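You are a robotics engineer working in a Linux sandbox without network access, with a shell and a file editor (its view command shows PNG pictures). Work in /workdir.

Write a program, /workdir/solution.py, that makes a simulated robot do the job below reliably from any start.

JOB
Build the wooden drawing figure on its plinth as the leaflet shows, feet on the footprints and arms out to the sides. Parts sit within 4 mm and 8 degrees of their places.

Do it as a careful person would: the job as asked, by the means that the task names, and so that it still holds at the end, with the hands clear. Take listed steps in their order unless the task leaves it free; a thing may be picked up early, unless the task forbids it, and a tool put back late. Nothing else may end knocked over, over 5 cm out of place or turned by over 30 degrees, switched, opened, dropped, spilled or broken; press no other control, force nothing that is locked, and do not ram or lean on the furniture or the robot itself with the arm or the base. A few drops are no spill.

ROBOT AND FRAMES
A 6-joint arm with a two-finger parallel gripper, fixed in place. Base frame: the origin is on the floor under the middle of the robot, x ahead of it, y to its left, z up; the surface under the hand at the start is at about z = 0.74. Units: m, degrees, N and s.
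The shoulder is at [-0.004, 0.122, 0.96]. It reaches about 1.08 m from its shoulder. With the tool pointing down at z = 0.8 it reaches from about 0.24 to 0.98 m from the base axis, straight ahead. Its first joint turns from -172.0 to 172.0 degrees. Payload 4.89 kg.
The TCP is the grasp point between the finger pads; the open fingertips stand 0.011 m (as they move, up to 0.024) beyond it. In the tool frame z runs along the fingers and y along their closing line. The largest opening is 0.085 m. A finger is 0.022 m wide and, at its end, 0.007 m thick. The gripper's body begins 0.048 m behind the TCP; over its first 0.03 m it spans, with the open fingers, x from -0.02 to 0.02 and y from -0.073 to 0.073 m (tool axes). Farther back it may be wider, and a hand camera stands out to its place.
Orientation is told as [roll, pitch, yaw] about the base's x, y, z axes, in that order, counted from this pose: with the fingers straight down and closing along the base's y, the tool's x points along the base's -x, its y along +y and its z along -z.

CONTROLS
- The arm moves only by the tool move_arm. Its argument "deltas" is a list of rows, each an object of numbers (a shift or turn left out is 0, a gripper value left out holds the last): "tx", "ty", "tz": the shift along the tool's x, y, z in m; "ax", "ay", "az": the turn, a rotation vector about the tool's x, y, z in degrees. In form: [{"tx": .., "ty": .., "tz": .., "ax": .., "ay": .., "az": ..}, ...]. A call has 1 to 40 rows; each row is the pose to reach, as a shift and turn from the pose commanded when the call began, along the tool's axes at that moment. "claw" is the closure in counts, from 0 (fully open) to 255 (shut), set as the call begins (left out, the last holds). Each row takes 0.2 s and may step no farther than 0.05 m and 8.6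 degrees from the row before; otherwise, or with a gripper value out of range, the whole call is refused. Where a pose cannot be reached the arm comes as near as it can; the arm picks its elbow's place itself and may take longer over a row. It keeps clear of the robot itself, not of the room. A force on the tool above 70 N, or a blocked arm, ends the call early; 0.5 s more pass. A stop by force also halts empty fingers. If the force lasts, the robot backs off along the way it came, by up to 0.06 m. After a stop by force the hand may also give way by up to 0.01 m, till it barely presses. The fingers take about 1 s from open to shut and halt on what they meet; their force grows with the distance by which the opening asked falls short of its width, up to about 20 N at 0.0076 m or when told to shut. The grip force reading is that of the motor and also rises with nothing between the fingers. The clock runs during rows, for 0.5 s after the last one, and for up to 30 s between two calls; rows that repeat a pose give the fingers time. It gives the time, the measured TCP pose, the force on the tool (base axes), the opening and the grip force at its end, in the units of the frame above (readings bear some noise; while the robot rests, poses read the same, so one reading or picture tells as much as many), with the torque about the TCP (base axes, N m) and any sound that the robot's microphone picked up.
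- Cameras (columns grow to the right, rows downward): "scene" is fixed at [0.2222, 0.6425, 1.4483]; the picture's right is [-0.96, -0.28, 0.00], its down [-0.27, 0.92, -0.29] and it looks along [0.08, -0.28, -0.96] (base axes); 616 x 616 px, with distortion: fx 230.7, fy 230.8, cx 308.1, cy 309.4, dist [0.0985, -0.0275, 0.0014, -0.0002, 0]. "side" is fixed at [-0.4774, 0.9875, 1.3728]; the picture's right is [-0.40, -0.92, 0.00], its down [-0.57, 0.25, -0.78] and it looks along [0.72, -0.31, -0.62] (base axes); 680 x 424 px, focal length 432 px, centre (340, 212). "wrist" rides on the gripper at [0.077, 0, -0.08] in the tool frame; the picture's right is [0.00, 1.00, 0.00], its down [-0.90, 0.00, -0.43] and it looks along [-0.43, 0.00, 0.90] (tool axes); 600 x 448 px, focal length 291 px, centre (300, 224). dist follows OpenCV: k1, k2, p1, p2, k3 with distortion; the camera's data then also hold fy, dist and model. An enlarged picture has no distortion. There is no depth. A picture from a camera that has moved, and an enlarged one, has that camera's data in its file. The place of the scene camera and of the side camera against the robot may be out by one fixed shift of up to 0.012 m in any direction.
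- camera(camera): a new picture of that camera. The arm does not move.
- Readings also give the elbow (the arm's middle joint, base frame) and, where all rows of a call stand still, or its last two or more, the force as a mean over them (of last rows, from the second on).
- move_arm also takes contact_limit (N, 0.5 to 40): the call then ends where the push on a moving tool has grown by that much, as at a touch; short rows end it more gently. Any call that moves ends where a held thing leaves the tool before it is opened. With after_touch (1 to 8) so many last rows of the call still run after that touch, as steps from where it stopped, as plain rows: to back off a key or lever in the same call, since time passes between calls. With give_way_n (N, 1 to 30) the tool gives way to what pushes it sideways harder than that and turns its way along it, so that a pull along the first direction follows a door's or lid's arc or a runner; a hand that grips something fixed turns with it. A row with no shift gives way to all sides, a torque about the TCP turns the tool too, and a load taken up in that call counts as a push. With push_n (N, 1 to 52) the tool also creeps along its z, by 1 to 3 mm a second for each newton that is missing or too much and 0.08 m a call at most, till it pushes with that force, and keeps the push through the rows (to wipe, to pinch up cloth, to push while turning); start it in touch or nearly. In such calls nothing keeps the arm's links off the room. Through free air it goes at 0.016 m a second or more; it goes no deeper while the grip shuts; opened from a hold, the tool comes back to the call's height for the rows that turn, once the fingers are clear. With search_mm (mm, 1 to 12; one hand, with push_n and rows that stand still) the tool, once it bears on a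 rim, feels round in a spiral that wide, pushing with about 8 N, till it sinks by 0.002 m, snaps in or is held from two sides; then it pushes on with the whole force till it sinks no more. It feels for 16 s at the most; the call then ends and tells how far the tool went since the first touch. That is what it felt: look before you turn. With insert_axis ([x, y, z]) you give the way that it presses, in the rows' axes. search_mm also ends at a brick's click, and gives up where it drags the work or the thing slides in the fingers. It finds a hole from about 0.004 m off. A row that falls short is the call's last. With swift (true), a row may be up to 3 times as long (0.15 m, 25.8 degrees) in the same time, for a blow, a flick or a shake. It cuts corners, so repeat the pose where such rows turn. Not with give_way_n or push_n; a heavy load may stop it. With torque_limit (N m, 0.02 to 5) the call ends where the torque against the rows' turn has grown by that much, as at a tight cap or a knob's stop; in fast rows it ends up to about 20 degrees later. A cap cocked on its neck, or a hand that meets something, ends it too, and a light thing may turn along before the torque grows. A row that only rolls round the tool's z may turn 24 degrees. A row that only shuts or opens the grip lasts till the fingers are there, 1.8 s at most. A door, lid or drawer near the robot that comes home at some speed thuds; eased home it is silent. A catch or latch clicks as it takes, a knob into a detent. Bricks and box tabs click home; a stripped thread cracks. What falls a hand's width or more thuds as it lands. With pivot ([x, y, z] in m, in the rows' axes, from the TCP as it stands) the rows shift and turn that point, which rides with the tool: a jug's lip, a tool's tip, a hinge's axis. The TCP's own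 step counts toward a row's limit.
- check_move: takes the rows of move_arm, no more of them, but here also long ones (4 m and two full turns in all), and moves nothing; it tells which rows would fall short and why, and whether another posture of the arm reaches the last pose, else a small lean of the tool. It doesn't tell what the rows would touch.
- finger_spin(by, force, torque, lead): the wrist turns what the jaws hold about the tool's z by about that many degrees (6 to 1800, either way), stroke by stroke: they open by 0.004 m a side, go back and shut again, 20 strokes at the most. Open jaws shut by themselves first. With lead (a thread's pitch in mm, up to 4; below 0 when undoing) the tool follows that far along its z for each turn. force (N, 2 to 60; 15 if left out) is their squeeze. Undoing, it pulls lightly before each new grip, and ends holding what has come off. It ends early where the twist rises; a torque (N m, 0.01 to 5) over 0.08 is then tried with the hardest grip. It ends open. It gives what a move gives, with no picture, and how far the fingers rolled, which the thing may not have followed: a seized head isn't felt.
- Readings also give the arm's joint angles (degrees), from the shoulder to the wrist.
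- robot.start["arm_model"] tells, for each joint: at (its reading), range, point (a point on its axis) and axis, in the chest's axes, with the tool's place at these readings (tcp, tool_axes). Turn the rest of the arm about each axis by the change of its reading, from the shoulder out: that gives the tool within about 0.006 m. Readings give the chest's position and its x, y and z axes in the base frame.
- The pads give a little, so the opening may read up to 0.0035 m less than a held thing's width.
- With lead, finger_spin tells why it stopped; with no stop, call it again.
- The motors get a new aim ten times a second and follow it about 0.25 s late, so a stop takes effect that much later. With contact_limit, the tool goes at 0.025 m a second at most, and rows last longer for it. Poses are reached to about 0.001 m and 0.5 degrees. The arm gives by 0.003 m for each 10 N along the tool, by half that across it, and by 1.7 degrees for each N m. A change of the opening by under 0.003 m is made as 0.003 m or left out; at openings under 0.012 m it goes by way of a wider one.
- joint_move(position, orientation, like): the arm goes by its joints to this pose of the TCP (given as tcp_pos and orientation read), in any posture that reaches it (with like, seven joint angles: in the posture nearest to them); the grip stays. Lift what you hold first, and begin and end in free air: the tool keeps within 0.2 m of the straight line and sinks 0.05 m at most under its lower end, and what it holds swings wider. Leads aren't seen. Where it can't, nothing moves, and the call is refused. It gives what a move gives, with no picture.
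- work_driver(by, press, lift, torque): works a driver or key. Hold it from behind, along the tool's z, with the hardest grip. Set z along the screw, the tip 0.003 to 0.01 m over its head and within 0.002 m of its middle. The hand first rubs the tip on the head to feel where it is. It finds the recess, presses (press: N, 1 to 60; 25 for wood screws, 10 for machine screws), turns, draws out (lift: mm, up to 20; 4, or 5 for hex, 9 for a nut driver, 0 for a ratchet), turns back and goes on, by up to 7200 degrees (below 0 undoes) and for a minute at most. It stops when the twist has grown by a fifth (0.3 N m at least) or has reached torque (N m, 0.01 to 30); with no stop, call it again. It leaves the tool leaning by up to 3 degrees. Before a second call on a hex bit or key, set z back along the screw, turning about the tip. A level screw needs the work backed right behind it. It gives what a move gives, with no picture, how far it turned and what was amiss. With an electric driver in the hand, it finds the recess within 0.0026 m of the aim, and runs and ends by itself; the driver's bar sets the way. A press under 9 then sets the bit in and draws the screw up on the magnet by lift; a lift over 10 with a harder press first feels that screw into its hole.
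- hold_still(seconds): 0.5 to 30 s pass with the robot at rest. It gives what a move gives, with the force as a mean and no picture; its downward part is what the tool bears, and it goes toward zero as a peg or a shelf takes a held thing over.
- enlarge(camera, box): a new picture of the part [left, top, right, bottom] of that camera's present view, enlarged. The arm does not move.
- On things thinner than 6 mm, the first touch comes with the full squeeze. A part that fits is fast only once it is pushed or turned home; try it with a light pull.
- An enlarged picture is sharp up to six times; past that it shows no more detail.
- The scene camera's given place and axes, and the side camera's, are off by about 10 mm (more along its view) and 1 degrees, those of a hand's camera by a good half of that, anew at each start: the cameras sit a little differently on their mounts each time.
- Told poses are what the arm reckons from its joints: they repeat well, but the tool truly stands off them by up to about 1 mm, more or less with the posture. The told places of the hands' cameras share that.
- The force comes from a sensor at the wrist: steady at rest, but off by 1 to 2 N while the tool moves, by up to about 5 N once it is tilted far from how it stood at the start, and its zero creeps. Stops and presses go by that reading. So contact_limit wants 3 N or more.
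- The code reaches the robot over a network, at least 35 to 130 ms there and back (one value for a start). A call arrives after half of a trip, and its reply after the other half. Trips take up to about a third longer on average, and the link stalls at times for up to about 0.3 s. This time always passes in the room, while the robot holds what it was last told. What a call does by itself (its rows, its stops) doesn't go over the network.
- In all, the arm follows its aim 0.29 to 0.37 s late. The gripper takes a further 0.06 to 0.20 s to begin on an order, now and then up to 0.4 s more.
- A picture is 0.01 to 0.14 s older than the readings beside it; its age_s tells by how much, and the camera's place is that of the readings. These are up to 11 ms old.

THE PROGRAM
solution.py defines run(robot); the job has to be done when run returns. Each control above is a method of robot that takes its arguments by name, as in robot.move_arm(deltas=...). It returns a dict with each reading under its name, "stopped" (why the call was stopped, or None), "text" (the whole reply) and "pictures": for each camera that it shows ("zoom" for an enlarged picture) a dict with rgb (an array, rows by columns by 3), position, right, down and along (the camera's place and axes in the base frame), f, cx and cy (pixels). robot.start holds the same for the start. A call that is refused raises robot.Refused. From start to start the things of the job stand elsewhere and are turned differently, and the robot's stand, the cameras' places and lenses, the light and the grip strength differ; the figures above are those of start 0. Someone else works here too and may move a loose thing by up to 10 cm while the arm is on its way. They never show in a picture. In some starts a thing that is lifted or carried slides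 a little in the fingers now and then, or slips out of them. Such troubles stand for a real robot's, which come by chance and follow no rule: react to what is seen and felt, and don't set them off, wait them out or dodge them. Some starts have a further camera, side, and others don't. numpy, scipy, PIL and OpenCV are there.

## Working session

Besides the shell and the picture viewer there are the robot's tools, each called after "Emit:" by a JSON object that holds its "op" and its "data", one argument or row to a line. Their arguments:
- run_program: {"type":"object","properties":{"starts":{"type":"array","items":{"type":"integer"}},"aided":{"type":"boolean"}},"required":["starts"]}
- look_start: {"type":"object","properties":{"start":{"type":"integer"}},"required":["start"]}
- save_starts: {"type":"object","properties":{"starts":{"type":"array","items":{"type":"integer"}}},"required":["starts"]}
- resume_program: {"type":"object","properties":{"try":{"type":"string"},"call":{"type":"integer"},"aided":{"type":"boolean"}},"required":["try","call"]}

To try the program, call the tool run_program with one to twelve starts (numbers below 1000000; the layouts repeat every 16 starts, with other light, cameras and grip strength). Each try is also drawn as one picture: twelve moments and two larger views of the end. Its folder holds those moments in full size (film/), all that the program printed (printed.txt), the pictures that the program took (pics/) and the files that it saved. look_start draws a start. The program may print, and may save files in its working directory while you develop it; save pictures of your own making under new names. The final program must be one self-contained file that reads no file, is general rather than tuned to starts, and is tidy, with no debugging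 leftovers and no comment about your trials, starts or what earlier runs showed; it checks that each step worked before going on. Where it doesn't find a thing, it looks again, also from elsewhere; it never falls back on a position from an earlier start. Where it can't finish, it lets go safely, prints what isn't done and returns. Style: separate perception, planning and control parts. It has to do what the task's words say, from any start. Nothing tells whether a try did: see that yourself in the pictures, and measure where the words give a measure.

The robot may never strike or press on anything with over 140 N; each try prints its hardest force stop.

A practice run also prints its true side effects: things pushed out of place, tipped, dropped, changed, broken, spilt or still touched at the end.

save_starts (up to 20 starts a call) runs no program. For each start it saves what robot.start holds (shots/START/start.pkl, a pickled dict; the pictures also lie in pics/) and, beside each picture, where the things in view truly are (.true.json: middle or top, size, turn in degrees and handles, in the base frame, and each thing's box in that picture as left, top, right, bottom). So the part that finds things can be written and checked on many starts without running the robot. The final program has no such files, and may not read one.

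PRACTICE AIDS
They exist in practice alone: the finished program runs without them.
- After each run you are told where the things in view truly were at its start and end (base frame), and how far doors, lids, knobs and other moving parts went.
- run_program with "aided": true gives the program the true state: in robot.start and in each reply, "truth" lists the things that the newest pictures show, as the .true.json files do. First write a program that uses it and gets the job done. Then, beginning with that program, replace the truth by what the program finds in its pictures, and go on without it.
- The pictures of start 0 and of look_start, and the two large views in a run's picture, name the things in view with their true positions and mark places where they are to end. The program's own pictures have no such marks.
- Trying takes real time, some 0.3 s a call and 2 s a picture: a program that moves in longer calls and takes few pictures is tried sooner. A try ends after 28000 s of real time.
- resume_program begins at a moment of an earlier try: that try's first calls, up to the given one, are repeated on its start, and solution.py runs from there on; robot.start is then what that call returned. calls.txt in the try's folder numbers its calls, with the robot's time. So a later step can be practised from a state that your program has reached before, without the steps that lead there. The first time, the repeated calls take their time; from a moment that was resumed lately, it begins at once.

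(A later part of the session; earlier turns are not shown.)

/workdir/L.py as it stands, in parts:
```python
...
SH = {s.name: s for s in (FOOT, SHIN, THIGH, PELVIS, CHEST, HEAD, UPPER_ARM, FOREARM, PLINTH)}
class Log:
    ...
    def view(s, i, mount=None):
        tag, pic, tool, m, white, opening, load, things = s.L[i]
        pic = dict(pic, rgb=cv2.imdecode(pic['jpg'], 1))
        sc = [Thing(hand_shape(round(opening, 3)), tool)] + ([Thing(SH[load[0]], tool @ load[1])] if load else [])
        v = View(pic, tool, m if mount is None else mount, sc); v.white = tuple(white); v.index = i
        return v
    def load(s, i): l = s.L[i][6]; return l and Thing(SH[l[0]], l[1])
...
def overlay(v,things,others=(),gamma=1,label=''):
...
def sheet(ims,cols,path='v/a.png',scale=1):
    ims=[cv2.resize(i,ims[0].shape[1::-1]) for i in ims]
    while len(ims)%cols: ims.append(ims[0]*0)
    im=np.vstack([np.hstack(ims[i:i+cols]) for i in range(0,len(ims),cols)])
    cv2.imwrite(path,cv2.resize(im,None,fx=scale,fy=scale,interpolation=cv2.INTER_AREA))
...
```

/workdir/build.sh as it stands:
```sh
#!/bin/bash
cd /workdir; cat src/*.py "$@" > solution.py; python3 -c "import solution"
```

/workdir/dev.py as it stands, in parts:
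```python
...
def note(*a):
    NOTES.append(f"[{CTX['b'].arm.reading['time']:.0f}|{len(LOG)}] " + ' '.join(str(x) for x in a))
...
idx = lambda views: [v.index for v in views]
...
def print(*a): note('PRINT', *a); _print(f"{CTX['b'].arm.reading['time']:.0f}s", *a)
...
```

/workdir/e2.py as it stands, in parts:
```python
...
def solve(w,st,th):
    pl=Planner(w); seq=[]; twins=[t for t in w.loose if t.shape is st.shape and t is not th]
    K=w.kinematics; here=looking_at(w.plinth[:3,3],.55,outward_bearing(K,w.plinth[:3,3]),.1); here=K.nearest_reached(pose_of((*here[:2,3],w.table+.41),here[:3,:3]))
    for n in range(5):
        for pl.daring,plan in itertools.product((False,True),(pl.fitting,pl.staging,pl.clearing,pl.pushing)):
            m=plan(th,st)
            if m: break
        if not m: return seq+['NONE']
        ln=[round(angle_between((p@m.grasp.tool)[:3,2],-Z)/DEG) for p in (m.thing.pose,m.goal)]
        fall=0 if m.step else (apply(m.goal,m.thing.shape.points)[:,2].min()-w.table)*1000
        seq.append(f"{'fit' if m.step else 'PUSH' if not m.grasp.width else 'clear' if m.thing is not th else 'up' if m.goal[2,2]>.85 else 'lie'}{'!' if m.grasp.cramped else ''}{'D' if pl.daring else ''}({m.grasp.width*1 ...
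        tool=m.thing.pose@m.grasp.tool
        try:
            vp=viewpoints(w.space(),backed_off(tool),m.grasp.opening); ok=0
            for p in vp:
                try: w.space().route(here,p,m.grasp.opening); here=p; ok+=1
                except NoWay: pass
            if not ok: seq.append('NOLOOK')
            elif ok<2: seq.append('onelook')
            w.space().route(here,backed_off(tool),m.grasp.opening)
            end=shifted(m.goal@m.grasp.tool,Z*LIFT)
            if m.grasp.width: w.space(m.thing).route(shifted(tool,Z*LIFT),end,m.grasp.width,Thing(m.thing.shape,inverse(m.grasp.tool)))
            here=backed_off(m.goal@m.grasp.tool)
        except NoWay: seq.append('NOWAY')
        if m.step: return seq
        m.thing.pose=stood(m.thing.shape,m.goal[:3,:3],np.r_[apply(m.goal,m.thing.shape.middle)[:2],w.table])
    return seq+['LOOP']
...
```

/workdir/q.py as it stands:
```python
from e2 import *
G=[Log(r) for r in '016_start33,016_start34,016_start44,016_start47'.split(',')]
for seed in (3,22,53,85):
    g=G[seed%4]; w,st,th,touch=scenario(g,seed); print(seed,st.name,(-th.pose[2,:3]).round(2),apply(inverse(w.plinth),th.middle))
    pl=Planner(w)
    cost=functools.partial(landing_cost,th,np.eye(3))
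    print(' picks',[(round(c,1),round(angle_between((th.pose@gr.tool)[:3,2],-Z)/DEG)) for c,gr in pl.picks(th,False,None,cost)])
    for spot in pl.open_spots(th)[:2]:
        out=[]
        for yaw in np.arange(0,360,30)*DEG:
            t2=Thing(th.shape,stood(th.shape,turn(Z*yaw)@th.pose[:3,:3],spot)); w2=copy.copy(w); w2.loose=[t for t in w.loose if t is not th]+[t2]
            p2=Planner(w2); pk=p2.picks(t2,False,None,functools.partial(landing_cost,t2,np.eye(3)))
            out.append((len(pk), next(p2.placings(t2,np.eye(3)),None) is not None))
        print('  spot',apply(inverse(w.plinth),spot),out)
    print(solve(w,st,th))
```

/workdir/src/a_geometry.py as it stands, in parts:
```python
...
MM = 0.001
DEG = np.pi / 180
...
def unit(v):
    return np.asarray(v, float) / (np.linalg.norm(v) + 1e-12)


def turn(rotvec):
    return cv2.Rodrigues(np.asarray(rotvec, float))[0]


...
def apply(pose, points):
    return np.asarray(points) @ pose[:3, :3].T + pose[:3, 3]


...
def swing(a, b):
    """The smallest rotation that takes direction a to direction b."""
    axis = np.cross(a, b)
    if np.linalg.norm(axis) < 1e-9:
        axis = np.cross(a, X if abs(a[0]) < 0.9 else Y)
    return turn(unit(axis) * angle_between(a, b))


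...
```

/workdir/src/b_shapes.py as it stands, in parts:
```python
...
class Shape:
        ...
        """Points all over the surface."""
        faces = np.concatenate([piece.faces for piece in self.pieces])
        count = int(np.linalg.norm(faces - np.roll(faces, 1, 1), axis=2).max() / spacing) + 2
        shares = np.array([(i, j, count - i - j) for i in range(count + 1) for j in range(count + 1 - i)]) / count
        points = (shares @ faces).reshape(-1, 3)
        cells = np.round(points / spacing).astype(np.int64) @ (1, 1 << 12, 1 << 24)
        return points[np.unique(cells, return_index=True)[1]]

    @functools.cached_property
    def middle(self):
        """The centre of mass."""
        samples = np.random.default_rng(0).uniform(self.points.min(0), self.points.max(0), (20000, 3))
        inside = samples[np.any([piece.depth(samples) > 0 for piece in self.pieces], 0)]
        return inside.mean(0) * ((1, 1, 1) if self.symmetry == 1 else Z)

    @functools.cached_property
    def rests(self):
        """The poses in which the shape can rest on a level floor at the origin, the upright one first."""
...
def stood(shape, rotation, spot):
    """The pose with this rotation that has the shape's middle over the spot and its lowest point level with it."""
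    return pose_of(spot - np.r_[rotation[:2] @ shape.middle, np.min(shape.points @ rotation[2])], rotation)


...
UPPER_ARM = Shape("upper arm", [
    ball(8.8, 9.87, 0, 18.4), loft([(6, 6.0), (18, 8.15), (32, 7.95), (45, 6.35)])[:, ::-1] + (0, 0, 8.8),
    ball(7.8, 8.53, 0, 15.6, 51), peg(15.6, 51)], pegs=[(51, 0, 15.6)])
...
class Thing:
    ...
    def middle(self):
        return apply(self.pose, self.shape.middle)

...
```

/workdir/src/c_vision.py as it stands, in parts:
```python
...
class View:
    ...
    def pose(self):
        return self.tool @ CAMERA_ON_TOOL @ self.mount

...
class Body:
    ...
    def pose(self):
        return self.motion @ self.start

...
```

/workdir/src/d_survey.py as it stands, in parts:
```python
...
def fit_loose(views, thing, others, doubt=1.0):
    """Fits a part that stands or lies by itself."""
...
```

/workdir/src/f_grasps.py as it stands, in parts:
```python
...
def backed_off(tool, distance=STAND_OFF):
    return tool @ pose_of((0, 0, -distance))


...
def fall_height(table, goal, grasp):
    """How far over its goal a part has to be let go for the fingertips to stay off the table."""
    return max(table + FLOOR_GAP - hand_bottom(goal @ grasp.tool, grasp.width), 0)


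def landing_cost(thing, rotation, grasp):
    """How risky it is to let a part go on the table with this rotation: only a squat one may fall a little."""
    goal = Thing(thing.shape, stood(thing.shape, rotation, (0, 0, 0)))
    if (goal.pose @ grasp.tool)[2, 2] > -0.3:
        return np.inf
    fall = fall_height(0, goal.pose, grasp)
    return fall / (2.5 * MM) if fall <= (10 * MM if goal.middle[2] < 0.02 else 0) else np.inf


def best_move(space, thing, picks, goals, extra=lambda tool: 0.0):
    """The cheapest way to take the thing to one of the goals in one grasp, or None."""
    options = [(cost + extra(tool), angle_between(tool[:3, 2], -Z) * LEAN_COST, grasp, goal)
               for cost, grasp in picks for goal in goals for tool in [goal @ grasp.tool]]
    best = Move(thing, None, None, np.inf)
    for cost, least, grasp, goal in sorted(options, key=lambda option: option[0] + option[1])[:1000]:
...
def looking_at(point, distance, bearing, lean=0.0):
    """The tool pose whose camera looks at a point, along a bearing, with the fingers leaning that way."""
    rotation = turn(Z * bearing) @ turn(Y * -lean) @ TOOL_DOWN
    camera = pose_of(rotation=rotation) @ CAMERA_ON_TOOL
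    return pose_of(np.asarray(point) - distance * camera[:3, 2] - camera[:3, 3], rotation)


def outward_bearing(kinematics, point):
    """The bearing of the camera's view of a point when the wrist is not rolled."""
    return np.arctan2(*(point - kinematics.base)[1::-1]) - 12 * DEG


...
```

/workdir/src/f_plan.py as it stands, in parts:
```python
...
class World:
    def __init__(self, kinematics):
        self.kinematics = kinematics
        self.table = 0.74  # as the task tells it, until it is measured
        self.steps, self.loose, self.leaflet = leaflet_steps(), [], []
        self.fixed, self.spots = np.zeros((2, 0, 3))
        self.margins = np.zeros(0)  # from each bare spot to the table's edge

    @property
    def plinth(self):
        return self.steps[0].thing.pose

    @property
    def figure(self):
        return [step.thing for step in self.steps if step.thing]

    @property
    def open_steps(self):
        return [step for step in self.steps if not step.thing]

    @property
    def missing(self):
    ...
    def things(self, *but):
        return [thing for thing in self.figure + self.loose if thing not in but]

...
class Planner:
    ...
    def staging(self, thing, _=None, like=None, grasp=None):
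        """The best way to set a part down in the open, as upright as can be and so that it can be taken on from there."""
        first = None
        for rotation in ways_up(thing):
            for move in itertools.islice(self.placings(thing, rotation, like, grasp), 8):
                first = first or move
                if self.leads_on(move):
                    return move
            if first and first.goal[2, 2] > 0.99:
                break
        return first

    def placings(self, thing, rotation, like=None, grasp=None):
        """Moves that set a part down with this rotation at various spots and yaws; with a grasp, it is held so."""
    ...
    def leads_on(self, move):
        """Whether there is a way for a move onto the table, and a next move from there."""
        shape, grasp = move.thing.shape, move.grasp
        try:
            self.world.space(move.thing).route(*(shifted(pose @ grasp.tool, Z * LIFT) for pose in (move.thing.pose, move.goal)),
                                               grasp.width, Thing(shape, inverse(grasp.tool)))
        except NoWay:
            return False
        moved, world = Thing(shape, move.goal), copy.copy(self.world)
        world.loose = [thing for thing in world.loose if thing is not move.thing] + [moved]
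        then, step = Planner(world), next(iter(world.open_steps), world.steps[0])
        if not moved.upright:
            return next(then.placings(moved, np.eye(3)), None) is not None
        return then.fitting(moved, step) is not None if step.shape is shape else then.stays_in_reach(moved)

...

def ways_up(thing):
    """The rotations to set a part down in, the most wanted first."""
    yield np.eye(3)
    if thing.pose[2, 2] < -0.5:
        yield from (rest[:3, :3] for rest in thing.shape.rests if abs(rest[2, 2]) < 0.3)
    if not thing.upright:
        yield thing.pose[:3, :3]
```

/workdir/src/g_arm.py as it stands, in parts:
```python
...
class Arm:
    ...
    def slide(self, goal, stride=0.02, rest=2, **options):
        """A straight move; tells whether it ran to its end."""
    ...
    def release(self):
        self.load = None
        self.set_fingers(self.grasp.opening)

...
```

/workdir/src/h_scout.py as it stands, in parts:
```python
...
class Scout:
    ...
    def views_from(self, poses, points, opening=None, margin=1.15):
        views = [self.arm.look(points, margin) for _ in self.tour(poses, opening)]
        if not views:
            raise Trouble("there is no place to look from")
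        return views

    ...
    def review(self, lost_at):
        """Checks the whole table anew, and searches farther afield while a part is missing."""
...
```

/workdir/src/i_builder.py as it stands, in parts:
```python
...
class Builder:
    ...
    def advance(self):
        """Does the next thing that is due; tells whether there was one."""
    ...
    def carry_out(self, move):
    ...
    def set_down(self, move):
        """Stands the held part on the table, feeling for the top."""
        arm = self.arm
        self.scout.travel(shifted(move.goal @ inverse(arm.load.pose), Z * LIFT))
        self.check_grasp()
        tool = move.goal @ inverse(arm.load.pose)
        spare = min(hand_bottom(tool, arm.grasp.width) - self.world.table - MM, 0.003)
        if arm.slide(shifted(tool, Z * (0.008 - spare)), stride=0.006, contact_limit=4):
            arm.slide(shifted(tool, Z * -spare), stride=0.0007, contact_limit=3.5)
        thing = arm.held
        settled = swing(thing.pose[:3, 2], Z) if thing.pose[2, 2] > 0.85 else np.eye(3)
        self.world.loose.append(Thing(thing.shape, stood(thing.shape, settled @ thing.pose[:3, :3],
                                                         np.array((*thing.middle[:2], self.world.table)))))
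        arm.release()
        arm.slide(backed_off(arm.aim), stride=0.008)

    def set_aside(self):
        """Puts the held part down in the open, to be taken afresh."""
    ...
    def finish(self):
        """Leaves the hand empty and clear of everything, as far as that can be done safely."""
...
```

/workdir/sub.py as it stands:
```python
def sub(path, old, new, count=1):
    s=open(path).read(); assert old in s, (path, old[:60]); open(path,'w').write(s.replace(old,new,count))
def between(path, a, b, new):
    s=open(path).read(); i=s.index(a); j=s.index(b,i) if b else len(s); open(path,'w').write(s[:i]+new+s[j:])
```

```bash
cd /workdir && python3 - <<'EOF'
from sub import *
p='src/f_plan.py'
between(p,'def ways_up(thing):',None,'''def ways_up(thing):
    """The rotations to set a part down in, the most wanted first. A squat part rights itself from a small lean."""
    yield np.eye(3)
    if not thing.upright:
        down = -thing.pose[2, :3]
        if thing.shape.squat:
            yield turn(unit(np.cross(down, -Z)) * 12 * DEG)
        if down[2] > 0.5:
            yield from (rest[:3, :3] for rest in thing.shape.rests if abs(rest[2, 2]) < 0.3)
        yield thing.pose[:3, :3]


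''')
sub(p,'''            if first and first.goal[2, 2] > 0.99:
''','''            if first and first.goal[2, 2] > 0.9:
''')
sub(p,'''        moved, world = Thing(shape, move.goal), copy.copy(self.world)
''','''        moved, world = settled(Thing(shape, move.goal), self.world.table), copy.copy(self.world)
''')
sub(p,'''            return next(then.placings(moved, np.eye(3)), None) is not None
''','''            return any(next(then.placings(moved, rotation), None) for rotation in ways_up(moved) if rotation[2, 2] > 0.9)
''')
p='src/f_grasps.py'
sub(p,'''    goal = Thing(thing.shape, stood(thing.shape, rotation, (0, 0, 0)))
    if (goal.pose @ grasp.tool)[2, 2] > -0.3:
        return np.inf
    fall = fall_height(0, goal.pose, grasp)
    return fall / (2.5 * MM) if fall <= (10 * MM if goal.middle[2] < 0.02 else 0) else np.inf
''','''    goal = Thing(thing.shape, stood(thing.shape, rotation, (0, 0, 0)))
    if (goal.pose @ grasp.tool)[2, 2] > -0.3:
        return np.inf
    fall = fall_height(0, goal.pose, grasp)
    return fall / (2.5 * MM) if fall <= (10 * MM if goal.middle[2] < 0.02 else 0) else np.inf


def settled(thing, table):
    """A part as it comes to rest when it is let go just over the table."""
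    righting = swing(thing.pose[:3, 2], Z) if thing.pose[2, 2] > 0.85 else np.eye(3)
    return Thing(thing.shape, stood(thing.shape, righting @ thing.pose[:3, :3], np.array((*thing.middle[:2], table))))
''')
sub('src/b_shapes.py','''    @functools.cached_property
    def rests(self):''','''    @property
    def squat(self):
        return self.middle[2] < 12 * MM

    @functools.cached_property
    def rests(self):''')
p='src/i_builder.py'
between(p,'''        thing = arm.held
        settled = swing''','''        arm.release()
        arm.slide(backed_off(arm.aim), stride=0.008)''','''        self.world.loose.append(settled(arm.held, self.world.table))
''')
sub('e2.py','''        m.thing.pose=stood(m.thing.shape,m.goal[:3,:3],np.r_[apply(m.goal,m.thing.shape.middle)[:2],w.table])''','''        m.thing.pose=settled(Thing(m.thing.shape,m.goal),w.table).pose''')
sub('e2.py','''    pl=Planner(w); seq=[];''','''    pl=Planner(w); seq=[]; pl.quiet=1;''')
sub('q.py',"functools.partial(landing_cost,t2,np.eye(3))","functools.partial(landing_cost,t2,list(ways_up(t2))[1])")
sub('q.py',"next(p2.placings(t2,np.eye(3)),None)","next(p2.placings(t2,list(ways_up(t2))[1]),None)")
EOF
python3 -c "
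from L import *
print({s:(SH[s].middle*1000).round(1).tolist() for s in SH})
th=Thing(UPPER_ARM,UPPER_ARM.rests[1]); print(-th.pose[2,:3],[-r[2] for r in ways_up(th)])"
OMP_NUM_THREADS=1 python3 q.py
```

```text
{'foot': [0.0, -8.7, 8.6], 'shin': [0.0, 0.0, 32.4], 'thigh': [0.0, 0.0, 36.0], 'pelvis': [-0.0, 0.0, 16.9], 'chest': [-0.0, 0.0, 32.7], 'head': [0.0, 0.0, 21.2], 'upper arm': [23.7, 0.2, 8.9], 'forearm': [0.0, 0.0, 28.9], 'plinth': [0.1, 0.3, 10.0]}
[0.03 0.94 0.34] [array([-0., -0., -1.]), array([ 0.01,  0.21, -0.98]), array([0.03, 0.94, 0.34])]
3 left upper arm [0.03 0.94 0.34] [ 0.15 -0.05  0.01]
 picks []
  spot [-0.11 -0.13  0.  ] [(0, False), (0, False), (0, False), (0, False), (2, True), (3, True), (0, False), (1, False), (1, False), (1, False), (2, False), (2, False)]
  spot [ 0.13 -0.13 -0.  ] [(1, False), (3, True), (0, False), (0, False), (0, False), (1, False), (0, False), (1, False), (0, False), (0, False), (2, False), (4, True)]
['lie(69,2,2)', 'lie(69,2,2)', 'lie(69,2,2)', 'up(69,64,34,f7)', 'fit(16,0,0)', 'NOWAY']
22 left upper arm [ 0.03 -0.94  0.34] [ 0.18 -0.11  0.01]
 picks []
  spot [-0.11 -0.14 -0.  ] [(2, False), (0, False), (1, False), (2, False), (0, False), (0, False), (0, False), (0, False), (0, False), (0, False), (1, False), (0, False)]
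  spot [ 0.03 -0.17 -0.  ] [(1, False), (0, False), (1, False), (2, False), (3, True), (3, True), (0, False), (0, False), (0, False), (3, True), (1, False), (0, False)]
['lie(69,2,2)', 'lie(69,2,2)', 'lie(69,2,2)', 'up!(69,58,40,f8)', 'fit(16,0,0)']
53 right upper arm [0.03 0.94 0.34] [ 0.09 -0.15  0.01]
 picks []
  spot [-0.16 -0.08 -0.  ] [(0, False), (0, False), (0, False), (0, False), (0, False), (1, False), (1, False), (0, False), (1, False), (0, False), (0, False), (0, False)]
  spot [-0.23 -0.09  0.  ] [(0, False), (0, False), (0, False), (0, False), (1, False), (0, False), (1, False), (0, False), (1, False), (2, True), (0, False), (0, False)]
['lie(69,2,2)', 'lie(69,2,2)', 'lie(69,2,2)', 'lie(69,2,2)', 'lie(69,2,2)', 'LOOP']
85 right upper arm [0.03 0.94 0.34] [-0.04 -0.07  0.01]
 picks []
  spot [-0.16 -0.08 -0.  ] [(0, False), (1, False), (0, False), (1, False), (1, True), (0, False), (0, False), (0, False), (0, False), (0, False), (0, False), (1, False)]
  spot [-0.23 -0.09  0.  ] [(0, False), (2, True), (0, False), (1, False), (2, False), (0, False), (0, False), (0, False), (0, False), (0, False), (0, False), (1, False)]
['lie(69,2,2)', 'lie(69,2,2)', 'lie(69,2,2)', 'lie(69,2,2)', 'lie(69,2,2)', 'LOOP']
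```

```bash
cd /workdir && cat > exp9.py <<'EOF'


def _run(robot):
    b = Builder(robot); b.advance(); w = b.world
    def look(th):
        hover = looking_at(th.middle, 0.2, outward_bearing(w.kinematics, th.middle))
        views = b.scout.views_from([looking_at(th.middle, 0.2, outward_bearing(w.kinematics, th.middle) + a) for a in (-.9, .9)], th.points, margin=2.5)
        best = max((fit_loose(views, Thing(th.shape, stood(th.shape, th.pose[:3, :3] @ turn(X * a * DEG), np.r_[th.middle[:2], w.table] + np.r_[(th.pose[:3, 1] * 0)[:2], 0])), w.things(th), 2.0) for a in range(-60, 61, 20)), key=lambda body: body.support)
        note('LOOK', idx(views), 'was', -th.pose[2, :3], 'now', -best.pose[2, :3], 'shift', (best.pose - th.pose)[:3, 3] * 1000, round(best.support, 2))
        th.pose = best.pose
    th = min((t for t in w.loose if t.shape is UPPER_ARM), key=lambda t: np.linalg.norm(t.middle - w.kinematics.base))
    for roll in (40, 60, 80, 109, 55, 0):
        try:
            move = next(b.planner.placings(th, turn(X * roll * DEG)), None)
            if move is None: note('no move', roll); continue
            b.planner.again = lambda m, like: next(b.planner.placings(m.thing, turn(X * roll * DEG), like))
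            b.carry_out(move); th = w.loose[-1]; look(th)
        except Trouble as t:
            note('trouble', t)
            if b.arm.load: b.set_aside()
            b.scout.review(b.arm.pose[:3, 3])
            th = min((t for t in w.loose if t.shape is UPPER_ARM), key=lambda t: t.pose[2, 2])
            note('after review', -th.pose[2, :3])
    b.finish()
EOF
./build.sh dev.py exp9.py
```

```text
(no output)
```

Emit:
{"op": "run_program", "data": {
  "starts": [97,98],
  "aided": true
}}

```text
start 97: the program ran to its end; ended at 318 s after 188 calls; force stops 0; side effects: none; picture: runs/018_start97/film.png
truly, at the start (base frame, m): wooden foot middle [0.713, 0.417, 0.757], turned 109.0 degrees; wooden foot middle [0.737, 0.546, 0.757], turned 167.0 degrees; wooden shin middle [0.432, 0.407, 0.775], turned -39.0 degrees; wooden shin middle [0.475, 0.149, 0.775], turned -59.0 degrees; wooden thigh middle [0.713, 0.325, 0.779], turned -107.0 degrees; wooden thigh middle [0.489, 0.423, 0.779], turned 122.0 degrees; wooden pelvis middle [0.569, 0.583, 0.767], turned -26.0 degrees; wooden chest middle [0.379, 0.486, 0.779], turned 125.0 degrees; wooden head middle [0.731, 0.263, 0.76], turned -99.0 degrees; wooden upper arm middle [0.409, 0.66, 0.753], turned -171.0 degrees; wooden upper arm middle [0.498, 0.211, 0.753], turned -38.0 degrees; wooden forearm middle [0.588, 0.249, 0.787], turned -90.0 degrees; wooden forearm middle [0.647, 0.195, 0.787], turned -90.0 degrees; figure plinth middle [0.595, 0.46, 0.755], turned -90.0 degrees; peg board middle [0.618, 0.275, 0.751], turned -90.0 degrees
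truly, at the end (base frame, m): wooden foot middle [0.713, 0.417, 0.757], turned 109.0 degrees; wooden foot middle [0.737, 0.546, 0.757], turned 167.0 degrees; wooden shin middle [0.432, 0.407, 0.775], turned -39.0 degrees; wooden shin middle [0.475, 0.149, 0.775], turned -59.0 degrees; wooden thigh middle [0.713, 0.325, 0.779], turned -107.0 degrees; wooden thigh middle [0.489, 0.423, 0.779], turned 122.0 degrees; wooden pelvis middle [0.569, 0.583, 0.767], turned -26.0 degrees; wooden chest middle [0.379, 0.486, 0.779], turned 125.0 degrees; wooden head middle [0.731, 0.263, 0.76], turned -99.0 degrees; wooden upper arm middle [0.409, 0.66, 0.753], turned -171.0 degrees; wooden upper arm middle [0.476, 0.318, 0.748], turned -68.0 degrees; wooden forearm middle [0.588, 0.249, 0.787], turned -90.0 degrees; wooden forearm middle [0.647, 0.195, 0.787], turned -90.0 degrees; peg board middle [0.618, 0.275, 0.751], turned -90.0 degrees

start 98: the program ran to its end; ended at 293 s after 184 calls; force stops 0; side effects: none; picture: runs/018_start98/film.png
truly, at the start (base frame, m): wooden foot middle [0.04, 0.722, 0.757], turned 25.0 degrees; wooden foot middle [0.096, 0.747, 0.757], turned 64.0 degrees; wooden shin middle [0.372, 0.806, 0.775], turned 144.0 degrees; wooden shin middle [0.447, 0.433, 0.775], turned -38.0 degrees; wooden thigh middle [0.53, 0.609, 0.779], turned -170.0 degrees; wooden thigh middle [0.395, 0.732, 0.779], turned 119.0 degrees; wooden pelvis middle [0.094, 0.647, 0.767], turned -162.0 degrees; wooden chest middle [0.252, 0.865, 0.779], turned 96.0 degrees; wooden head middle [0.387, 0.503, 0.76], turned 23.0 degrees; wooden upper arm middle [0.472, 0.704, 0.753], turned 29.0 degrees; wooden upper arm middle [0.233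, 0.54, 0.753], turned 172.0 degrees; wooden forearm middle [0.435, 0.547, 0.787], turned -45.0 degrees; wooden forearm middle [0.515, 0.552, 0.787], turned -45.0 degrees; peg board middle [0.438, 0.587, 0.751], turned -45.0 degrees; figure plinth middle [0.272, 0.71, 0.755], turned -45.0 degrees
truly, at the end (base frame, m): wooden foot middle [0.04, 0.722, 0.757], turned 25.0 degrees; wooden foot middle [0.096, 0.747, 0.757], turned 64.0 degrees; wooden shin middle [0.372, 0.806, 0.775], turned 144.0 degrees; wooden shin middle [0.447, 0.433, 0.775], turned -38.0 degrees; wooden thigh middle [0.53, 0.609, 0.779], turned -170.0 degrees; wooden thigh middle [0.395, 0.732, 0.779], turned 119.0 degrees; wooden pelvis middle [0.094, 0.647, 0.767], turned -162.0 degrees; wooden chest middle [0.252, 0.865, 0.779], turned 96.0 degrees; wooden head middle [0.387, 0.503, 0.76], turned 23.0 degrees; wooden upper arm middle [0.472, 0.704, 0.753], turned 29.0 degrees; wooden upper arm middle [0.21, 0.56, 0.748], turned 145.0 degrees; wooden forearm middle [0.435, 0.547, 0.787], turned -45.0 degrees; wooden forearm middle [0.515, 0.552, 0.787], turned -45.0 degrees
```

```bash
cd /workdir && for s in 97 98; do grep -v 'ident\|held\|calib' runs/018_start$s/notes.txt | cut -c1-220; echo; done
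```

```text
[96|62] found ['pelvis', 'chest', 'head', 'foot', 'foot', 'thigh', 'upper arm', 'thigh', 'upper arm', 'forearm', 'forearm', 'shin', 'shin']
[96|62] found []
[96|62] ===== stage upper arm [0.5  0.21 0.75] cost 3.67 lean 1 -> 39 w 0.0692 to [0.47 0.28 0.74]
[120|64]   locate [62, 63] upper arm [-0.41  0.6   0.4 ] [-0.09  0.16 -0.16] 0.91 0.92
[122|65]   locate [62, 63, 64] upper arm [ 0.04  0.02 -0.09] [-0.    0.01  0.07] 0.91 0.93
[128|65]   grip True 0.0697 0.0692 F [ 0.28 -0.34  1.75]
[136|66]   SLID [-0.25  0.21  0.59] rv [6.28 0.49 6.41] 0.69
[143|66]   release F [ 0.14 -1.23  3.4 ]
[155|68] LOOK [66, 67] was [ 0.   -0.64 -0.77] now [ 0.08 -0.97  0.22] shift [13.72  3.54 10.33] 0.67
[155|68] ===== stage upper arm [0.48 0.31 0.75] cost 6.18 lean 10 -> 32 w 0.0692 to [0.47 0.24 0.75]
[161|70]   locate [68, 69] upper arm [ 0.06 -0.01  0.47] [ 8.27 -2.79  1.9 ] 0.71 0.72
[164|72]   locate [68, 69, 71] upper arm [ 0.05 -0.06 -0.1 ] [ 0.14  0.05 -0.02] 0.74 0.77
[169|72]   grip True 0.0697 0.0692 F [ 0.49 -0.68  0.53]
[174|73]   SLID [-2.7  -0.02  1.48] rv [ 0.66 -3.17 -2.45] 0.66
[181|73]   STOP stopped in row 13: the force on the tool changed by as much  [] 0.0691 [458.9 260.8 760.1] [ 0.2 -0.5  0.7]
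[181|73]   release F [ 0.2 -0.5  0.7]
[192|75] LOOK [73, 74] was [-0.   -0.87 -0.5 ] now [ 0.02 -0.92  0.39] shift [3.82 1.34 8.55] 0.66
[192|75] ===== stage upper arm [0.48 0.26 0.75] cost 3.37 lean 1 -> 32 w 0.0692 to [0.49 0.3  0.75]
[198|77]   locate [75, 76] upper arm [0.2  0.03 0.49] [-1.22 -0.53  0.83] 0.69 0.69
[200|79]   locate [75, 76, 78] upper arm [-0.04 -0.04 -0.12] [ 0.09 -0.03  0.14] 0.67 0.76
[205|79]   grip True 0.0691 0.0692 F [ 0.54 -0.31  0.6 ]
[210|80]   SLID [-0.08 -0.3   0.01] rv [-0.33  0.01  0.13] 0.44
[216|80]   STOP stopped in row 13: the force on the tool changed by as much  [] 0.0691 [486.3 323.7 761.8] [-0.9 -0.5 -0.1]
[216|80]   release F [-0.9 -0.5 -0.1]
[228|82] LOOK [80, 81] was [ 0.   -0.98 -0.17] now [ 0.05 -0.93  0.37] shift [5.44 1.81 5.86] 0.7
[228|82] ===== stage upper arm [0.49 0.33 0.75] cost 1.71 lean 2 -> 2 w 0.0692 to [0.49 0.28 0.75]
[234|84]   locate [82, 83] upper arm [-0.2   0.08  0.27] [-0.37 -1.64  1.32] 0.73 0.72
[237|86]   locate [82, 83, 85] upper arm [ 0.02 -0.02 -0.  ] [ 0.07 -0.07  0.08] 0.7 0.64
[242|86]   grip True 0.0691 0.0692 F [ 0.66 -0.74  0.51]
[249|87]   SLID [-3.69  0.18  3.86] rv [-1.37 -2.4  -2.26] 0.69
[256|87]   release F [ 0.51 -0.06  0.68]
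[270|89] LOOK [87, 88] was [-0.   -0.94  0.33] now [ 0.04 -0.93  0.36] shift [ 0.27 -4.82  1.02] 0.76
[270|89] ===== stage upper arm [0.47 0.28 0.75] cost 4.10 lean 2 -> 55 w 0.0692 to [0.49 0.35 0.74]
[278|91]   locate [89, 90] upper arm [-0.15 -0.4   0.41] [-0.59 -0.56  0.03] 0.78 0.82
[280|93]   locate [89, 90, 92] upper arm [0.03 0.02 0.11] [ 0.62  0.04 -0.03] 0.74 0.64
[286|93]   grip True 0.0697 0.0692 F [-0.05 -0.26  0.08]
[294|94]   SLID [-1.39 -1.01  1.14] rv [-3.14  4.65 -3.01] 0.73
[300|94]   STOP stopped in row 11: the force on the tool changed by as much  [] 0.0697 [496.  325.5 764.8] [ 0.6 -1.   1.6]
[300|94]   release F [ 0.6 -1.   1.6]
[313|96] LOOK [94, 95] was [ 0.   -0.82 -0.58] now [ 0.04 -0.94  0.33] shift [-10.17  -3.     9.36] 0.8
[313|96] no move 0
[318|96] RSS 394 cpu 57

[98|62] found ['pelvis', 'chest', 'head', 'foot', 'foot', 'thigh', 'thigh', 'upper arm', 'upper arm', 'shin', 'forearm', 'shin', 'forearm']
[98|62] found []
[98|62] ===== stage upper arm [0.23 0.54 0.75] cost 3.62 lean 0 -> 40 w 0.0692 to [0.3  0.51 0.74]
[124|64]   locate [62, 63] upper arm [0.2  0.21 0.26] [-0.05 -0.07 -0.3 ] 0.84 0.84
[127|65]   locate [62, 63, 64] upper arm [-0.03  0.04 -0.19] [-0.   -0.   -0.03] 0.88 0.91
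[132|65]   grip True 0.0696 0.0692 F [-0.8  -0.73  0.77]
[137|66]   SLID [-0.97  1.31  1.61] rv [6.27 2.43 6.24] 0.76
[143|66]   STOP stopped in row 13: the force on the tool changed by as much  [] 0.0696 [288.3 533.  769.1] [ 0.6 -0.2  0. ]
[143|66]   release F [ 0.6 -0.2  0. ]
[155|68] LOOK [66, 67] was [-0.   -0.64 -0.77] now [ 0.06 -0.93  0.37] shift [ 8.19  9.47 10.79] 0.72
[155|68] ===== stage upper arm [0.29 0.54 0.75] cost 6.31 lean 38 -> 13 w 0.0692 to [0.26 0.51 0.75]
[161|70]   locate [68, 69] upper arm [ 0.02 -0.26  0.55] [-2.64 -1.22  1.34] 0.73 0.74
[163|72]   locate [68, 69, 71] upper arm [-0.    0.01 -0.01] [ 0.43 -0.15 -0.1 ] 0.76 0.82
[169|72]   grip True 0.0696 0.0692 F [-0.66 -0.79 -0.67]
[174|73]   SLID [-2.51  0.72  2.73] rv [-1.02 -2.56 -1.1 ] 0.63
[180|73]   STOP stopped in row 11: the force on the tool changed by as much  [] 0.0696 [235.7 521.  762.2] [-1.1 -0.4  1.8]
[180|73]   release F [-1.1 -0.4  1.8]
[192|75] LOOK [73, 74] was [ 0.   -0.87 -0.5 ] now [ 0.08 -0.54  0.84] shift [ 5.26  7.85 12.91] 0.71
[192|75] no move 80
[192|75] ===== stage upper arm [0.25 0.54 0.75] cost 3.81 lean 4 -> 38 w 0.0692 to [0.22 0.53 0.75]
[197|77]   locate [75, 76] upper arm [0.15 0.76 0.81] [-0.66 -0.19  0.53] 0.66 0.67
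[199|79]   locate [75, 76, 78] upper arm [ 0.08 -0.07  0.09] [ 0.21 -0.09  0.09] 0.65 0.72
[199|79] trouble the upper arm is not where it was
[199|79] REVIEW [0.25 0.55 0.81]
[210|81] search [0.27 0.71 0.74]
[249|91] found ['upper arm~']
[249|91] found []
[249|91] after review [ 0.03 -0.95  0.3 ]
[249|91] ===== stage upper arm [0.25 0.54 0.75] cost 5.99 lean 38 -> 14 w 0.0692 to [0.22 0.53 0.75]
[258|93]   locate [91, 92] upper arm [ 0.15 -0.25  0.28] [0.95 0.57 0.31] 0.73 0.85
[260|95]   locate [91, 92, 94] upper arm [-0.02 -0.12  0.14] [-0.2   0.12  0.02] 0.74 0.77
[265|95]   grip True 0.0696 0.0692 F [-0.21 -0.19 -0.07]
[271|96]   SLID [-2.45  0.69  2.48] rv [-1.02 -1.17 -0.46] 0.6
[277|96]   STOP stopped in row 13: the force on the tool changed by as much  [] 0.0696 [195.1 540.  761.3] [-0.5 -0.4  1.4]
[277|96]   release F [-0.5 -0.4  1.4]
[288|98] LOOK [96, 97] was [ 0.   -0.82 -0.58] now [ 0.09 -0.55  0.83] shift [ 4.96  7.86 14.39] 0.71
[288|98] no move 0
[293|98] RSS 394 cpu 53
```

```bash
cd /workdir && cat > q.py <<'EOF'
from L import *
g=Log('018_start97'); ims=[]
for i in (65,72,79,86,93):
    print(i,g.L[i][0],g.L[i][6] and g.L[i][6][0])
    v=g.view(i); ld=g.load(i)
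    if ld: ims.append(overlay(v,[Thing(ld.shape,v.tool@ld.pose)],label=i))
for i in (68,69,82,89):
    v=g.view(i); T=[t for t in g.things(i+2) if t.shape is UPPER_ARM and not t.upright]
    ims.append(overlay(v,T,label=i))
sheet(ims,3)
EOF
python3 q.py
```

```text
65 check_grasp/set_down/carry_out upper arm
72 check_grasp/set_down/carry_out upper arm
79 check_grasp/set_down/carry_out upper arm
86 check_grasp/set_down/carry_out upper arm
93 check_grasp/set_down/carry_out upper arm
```

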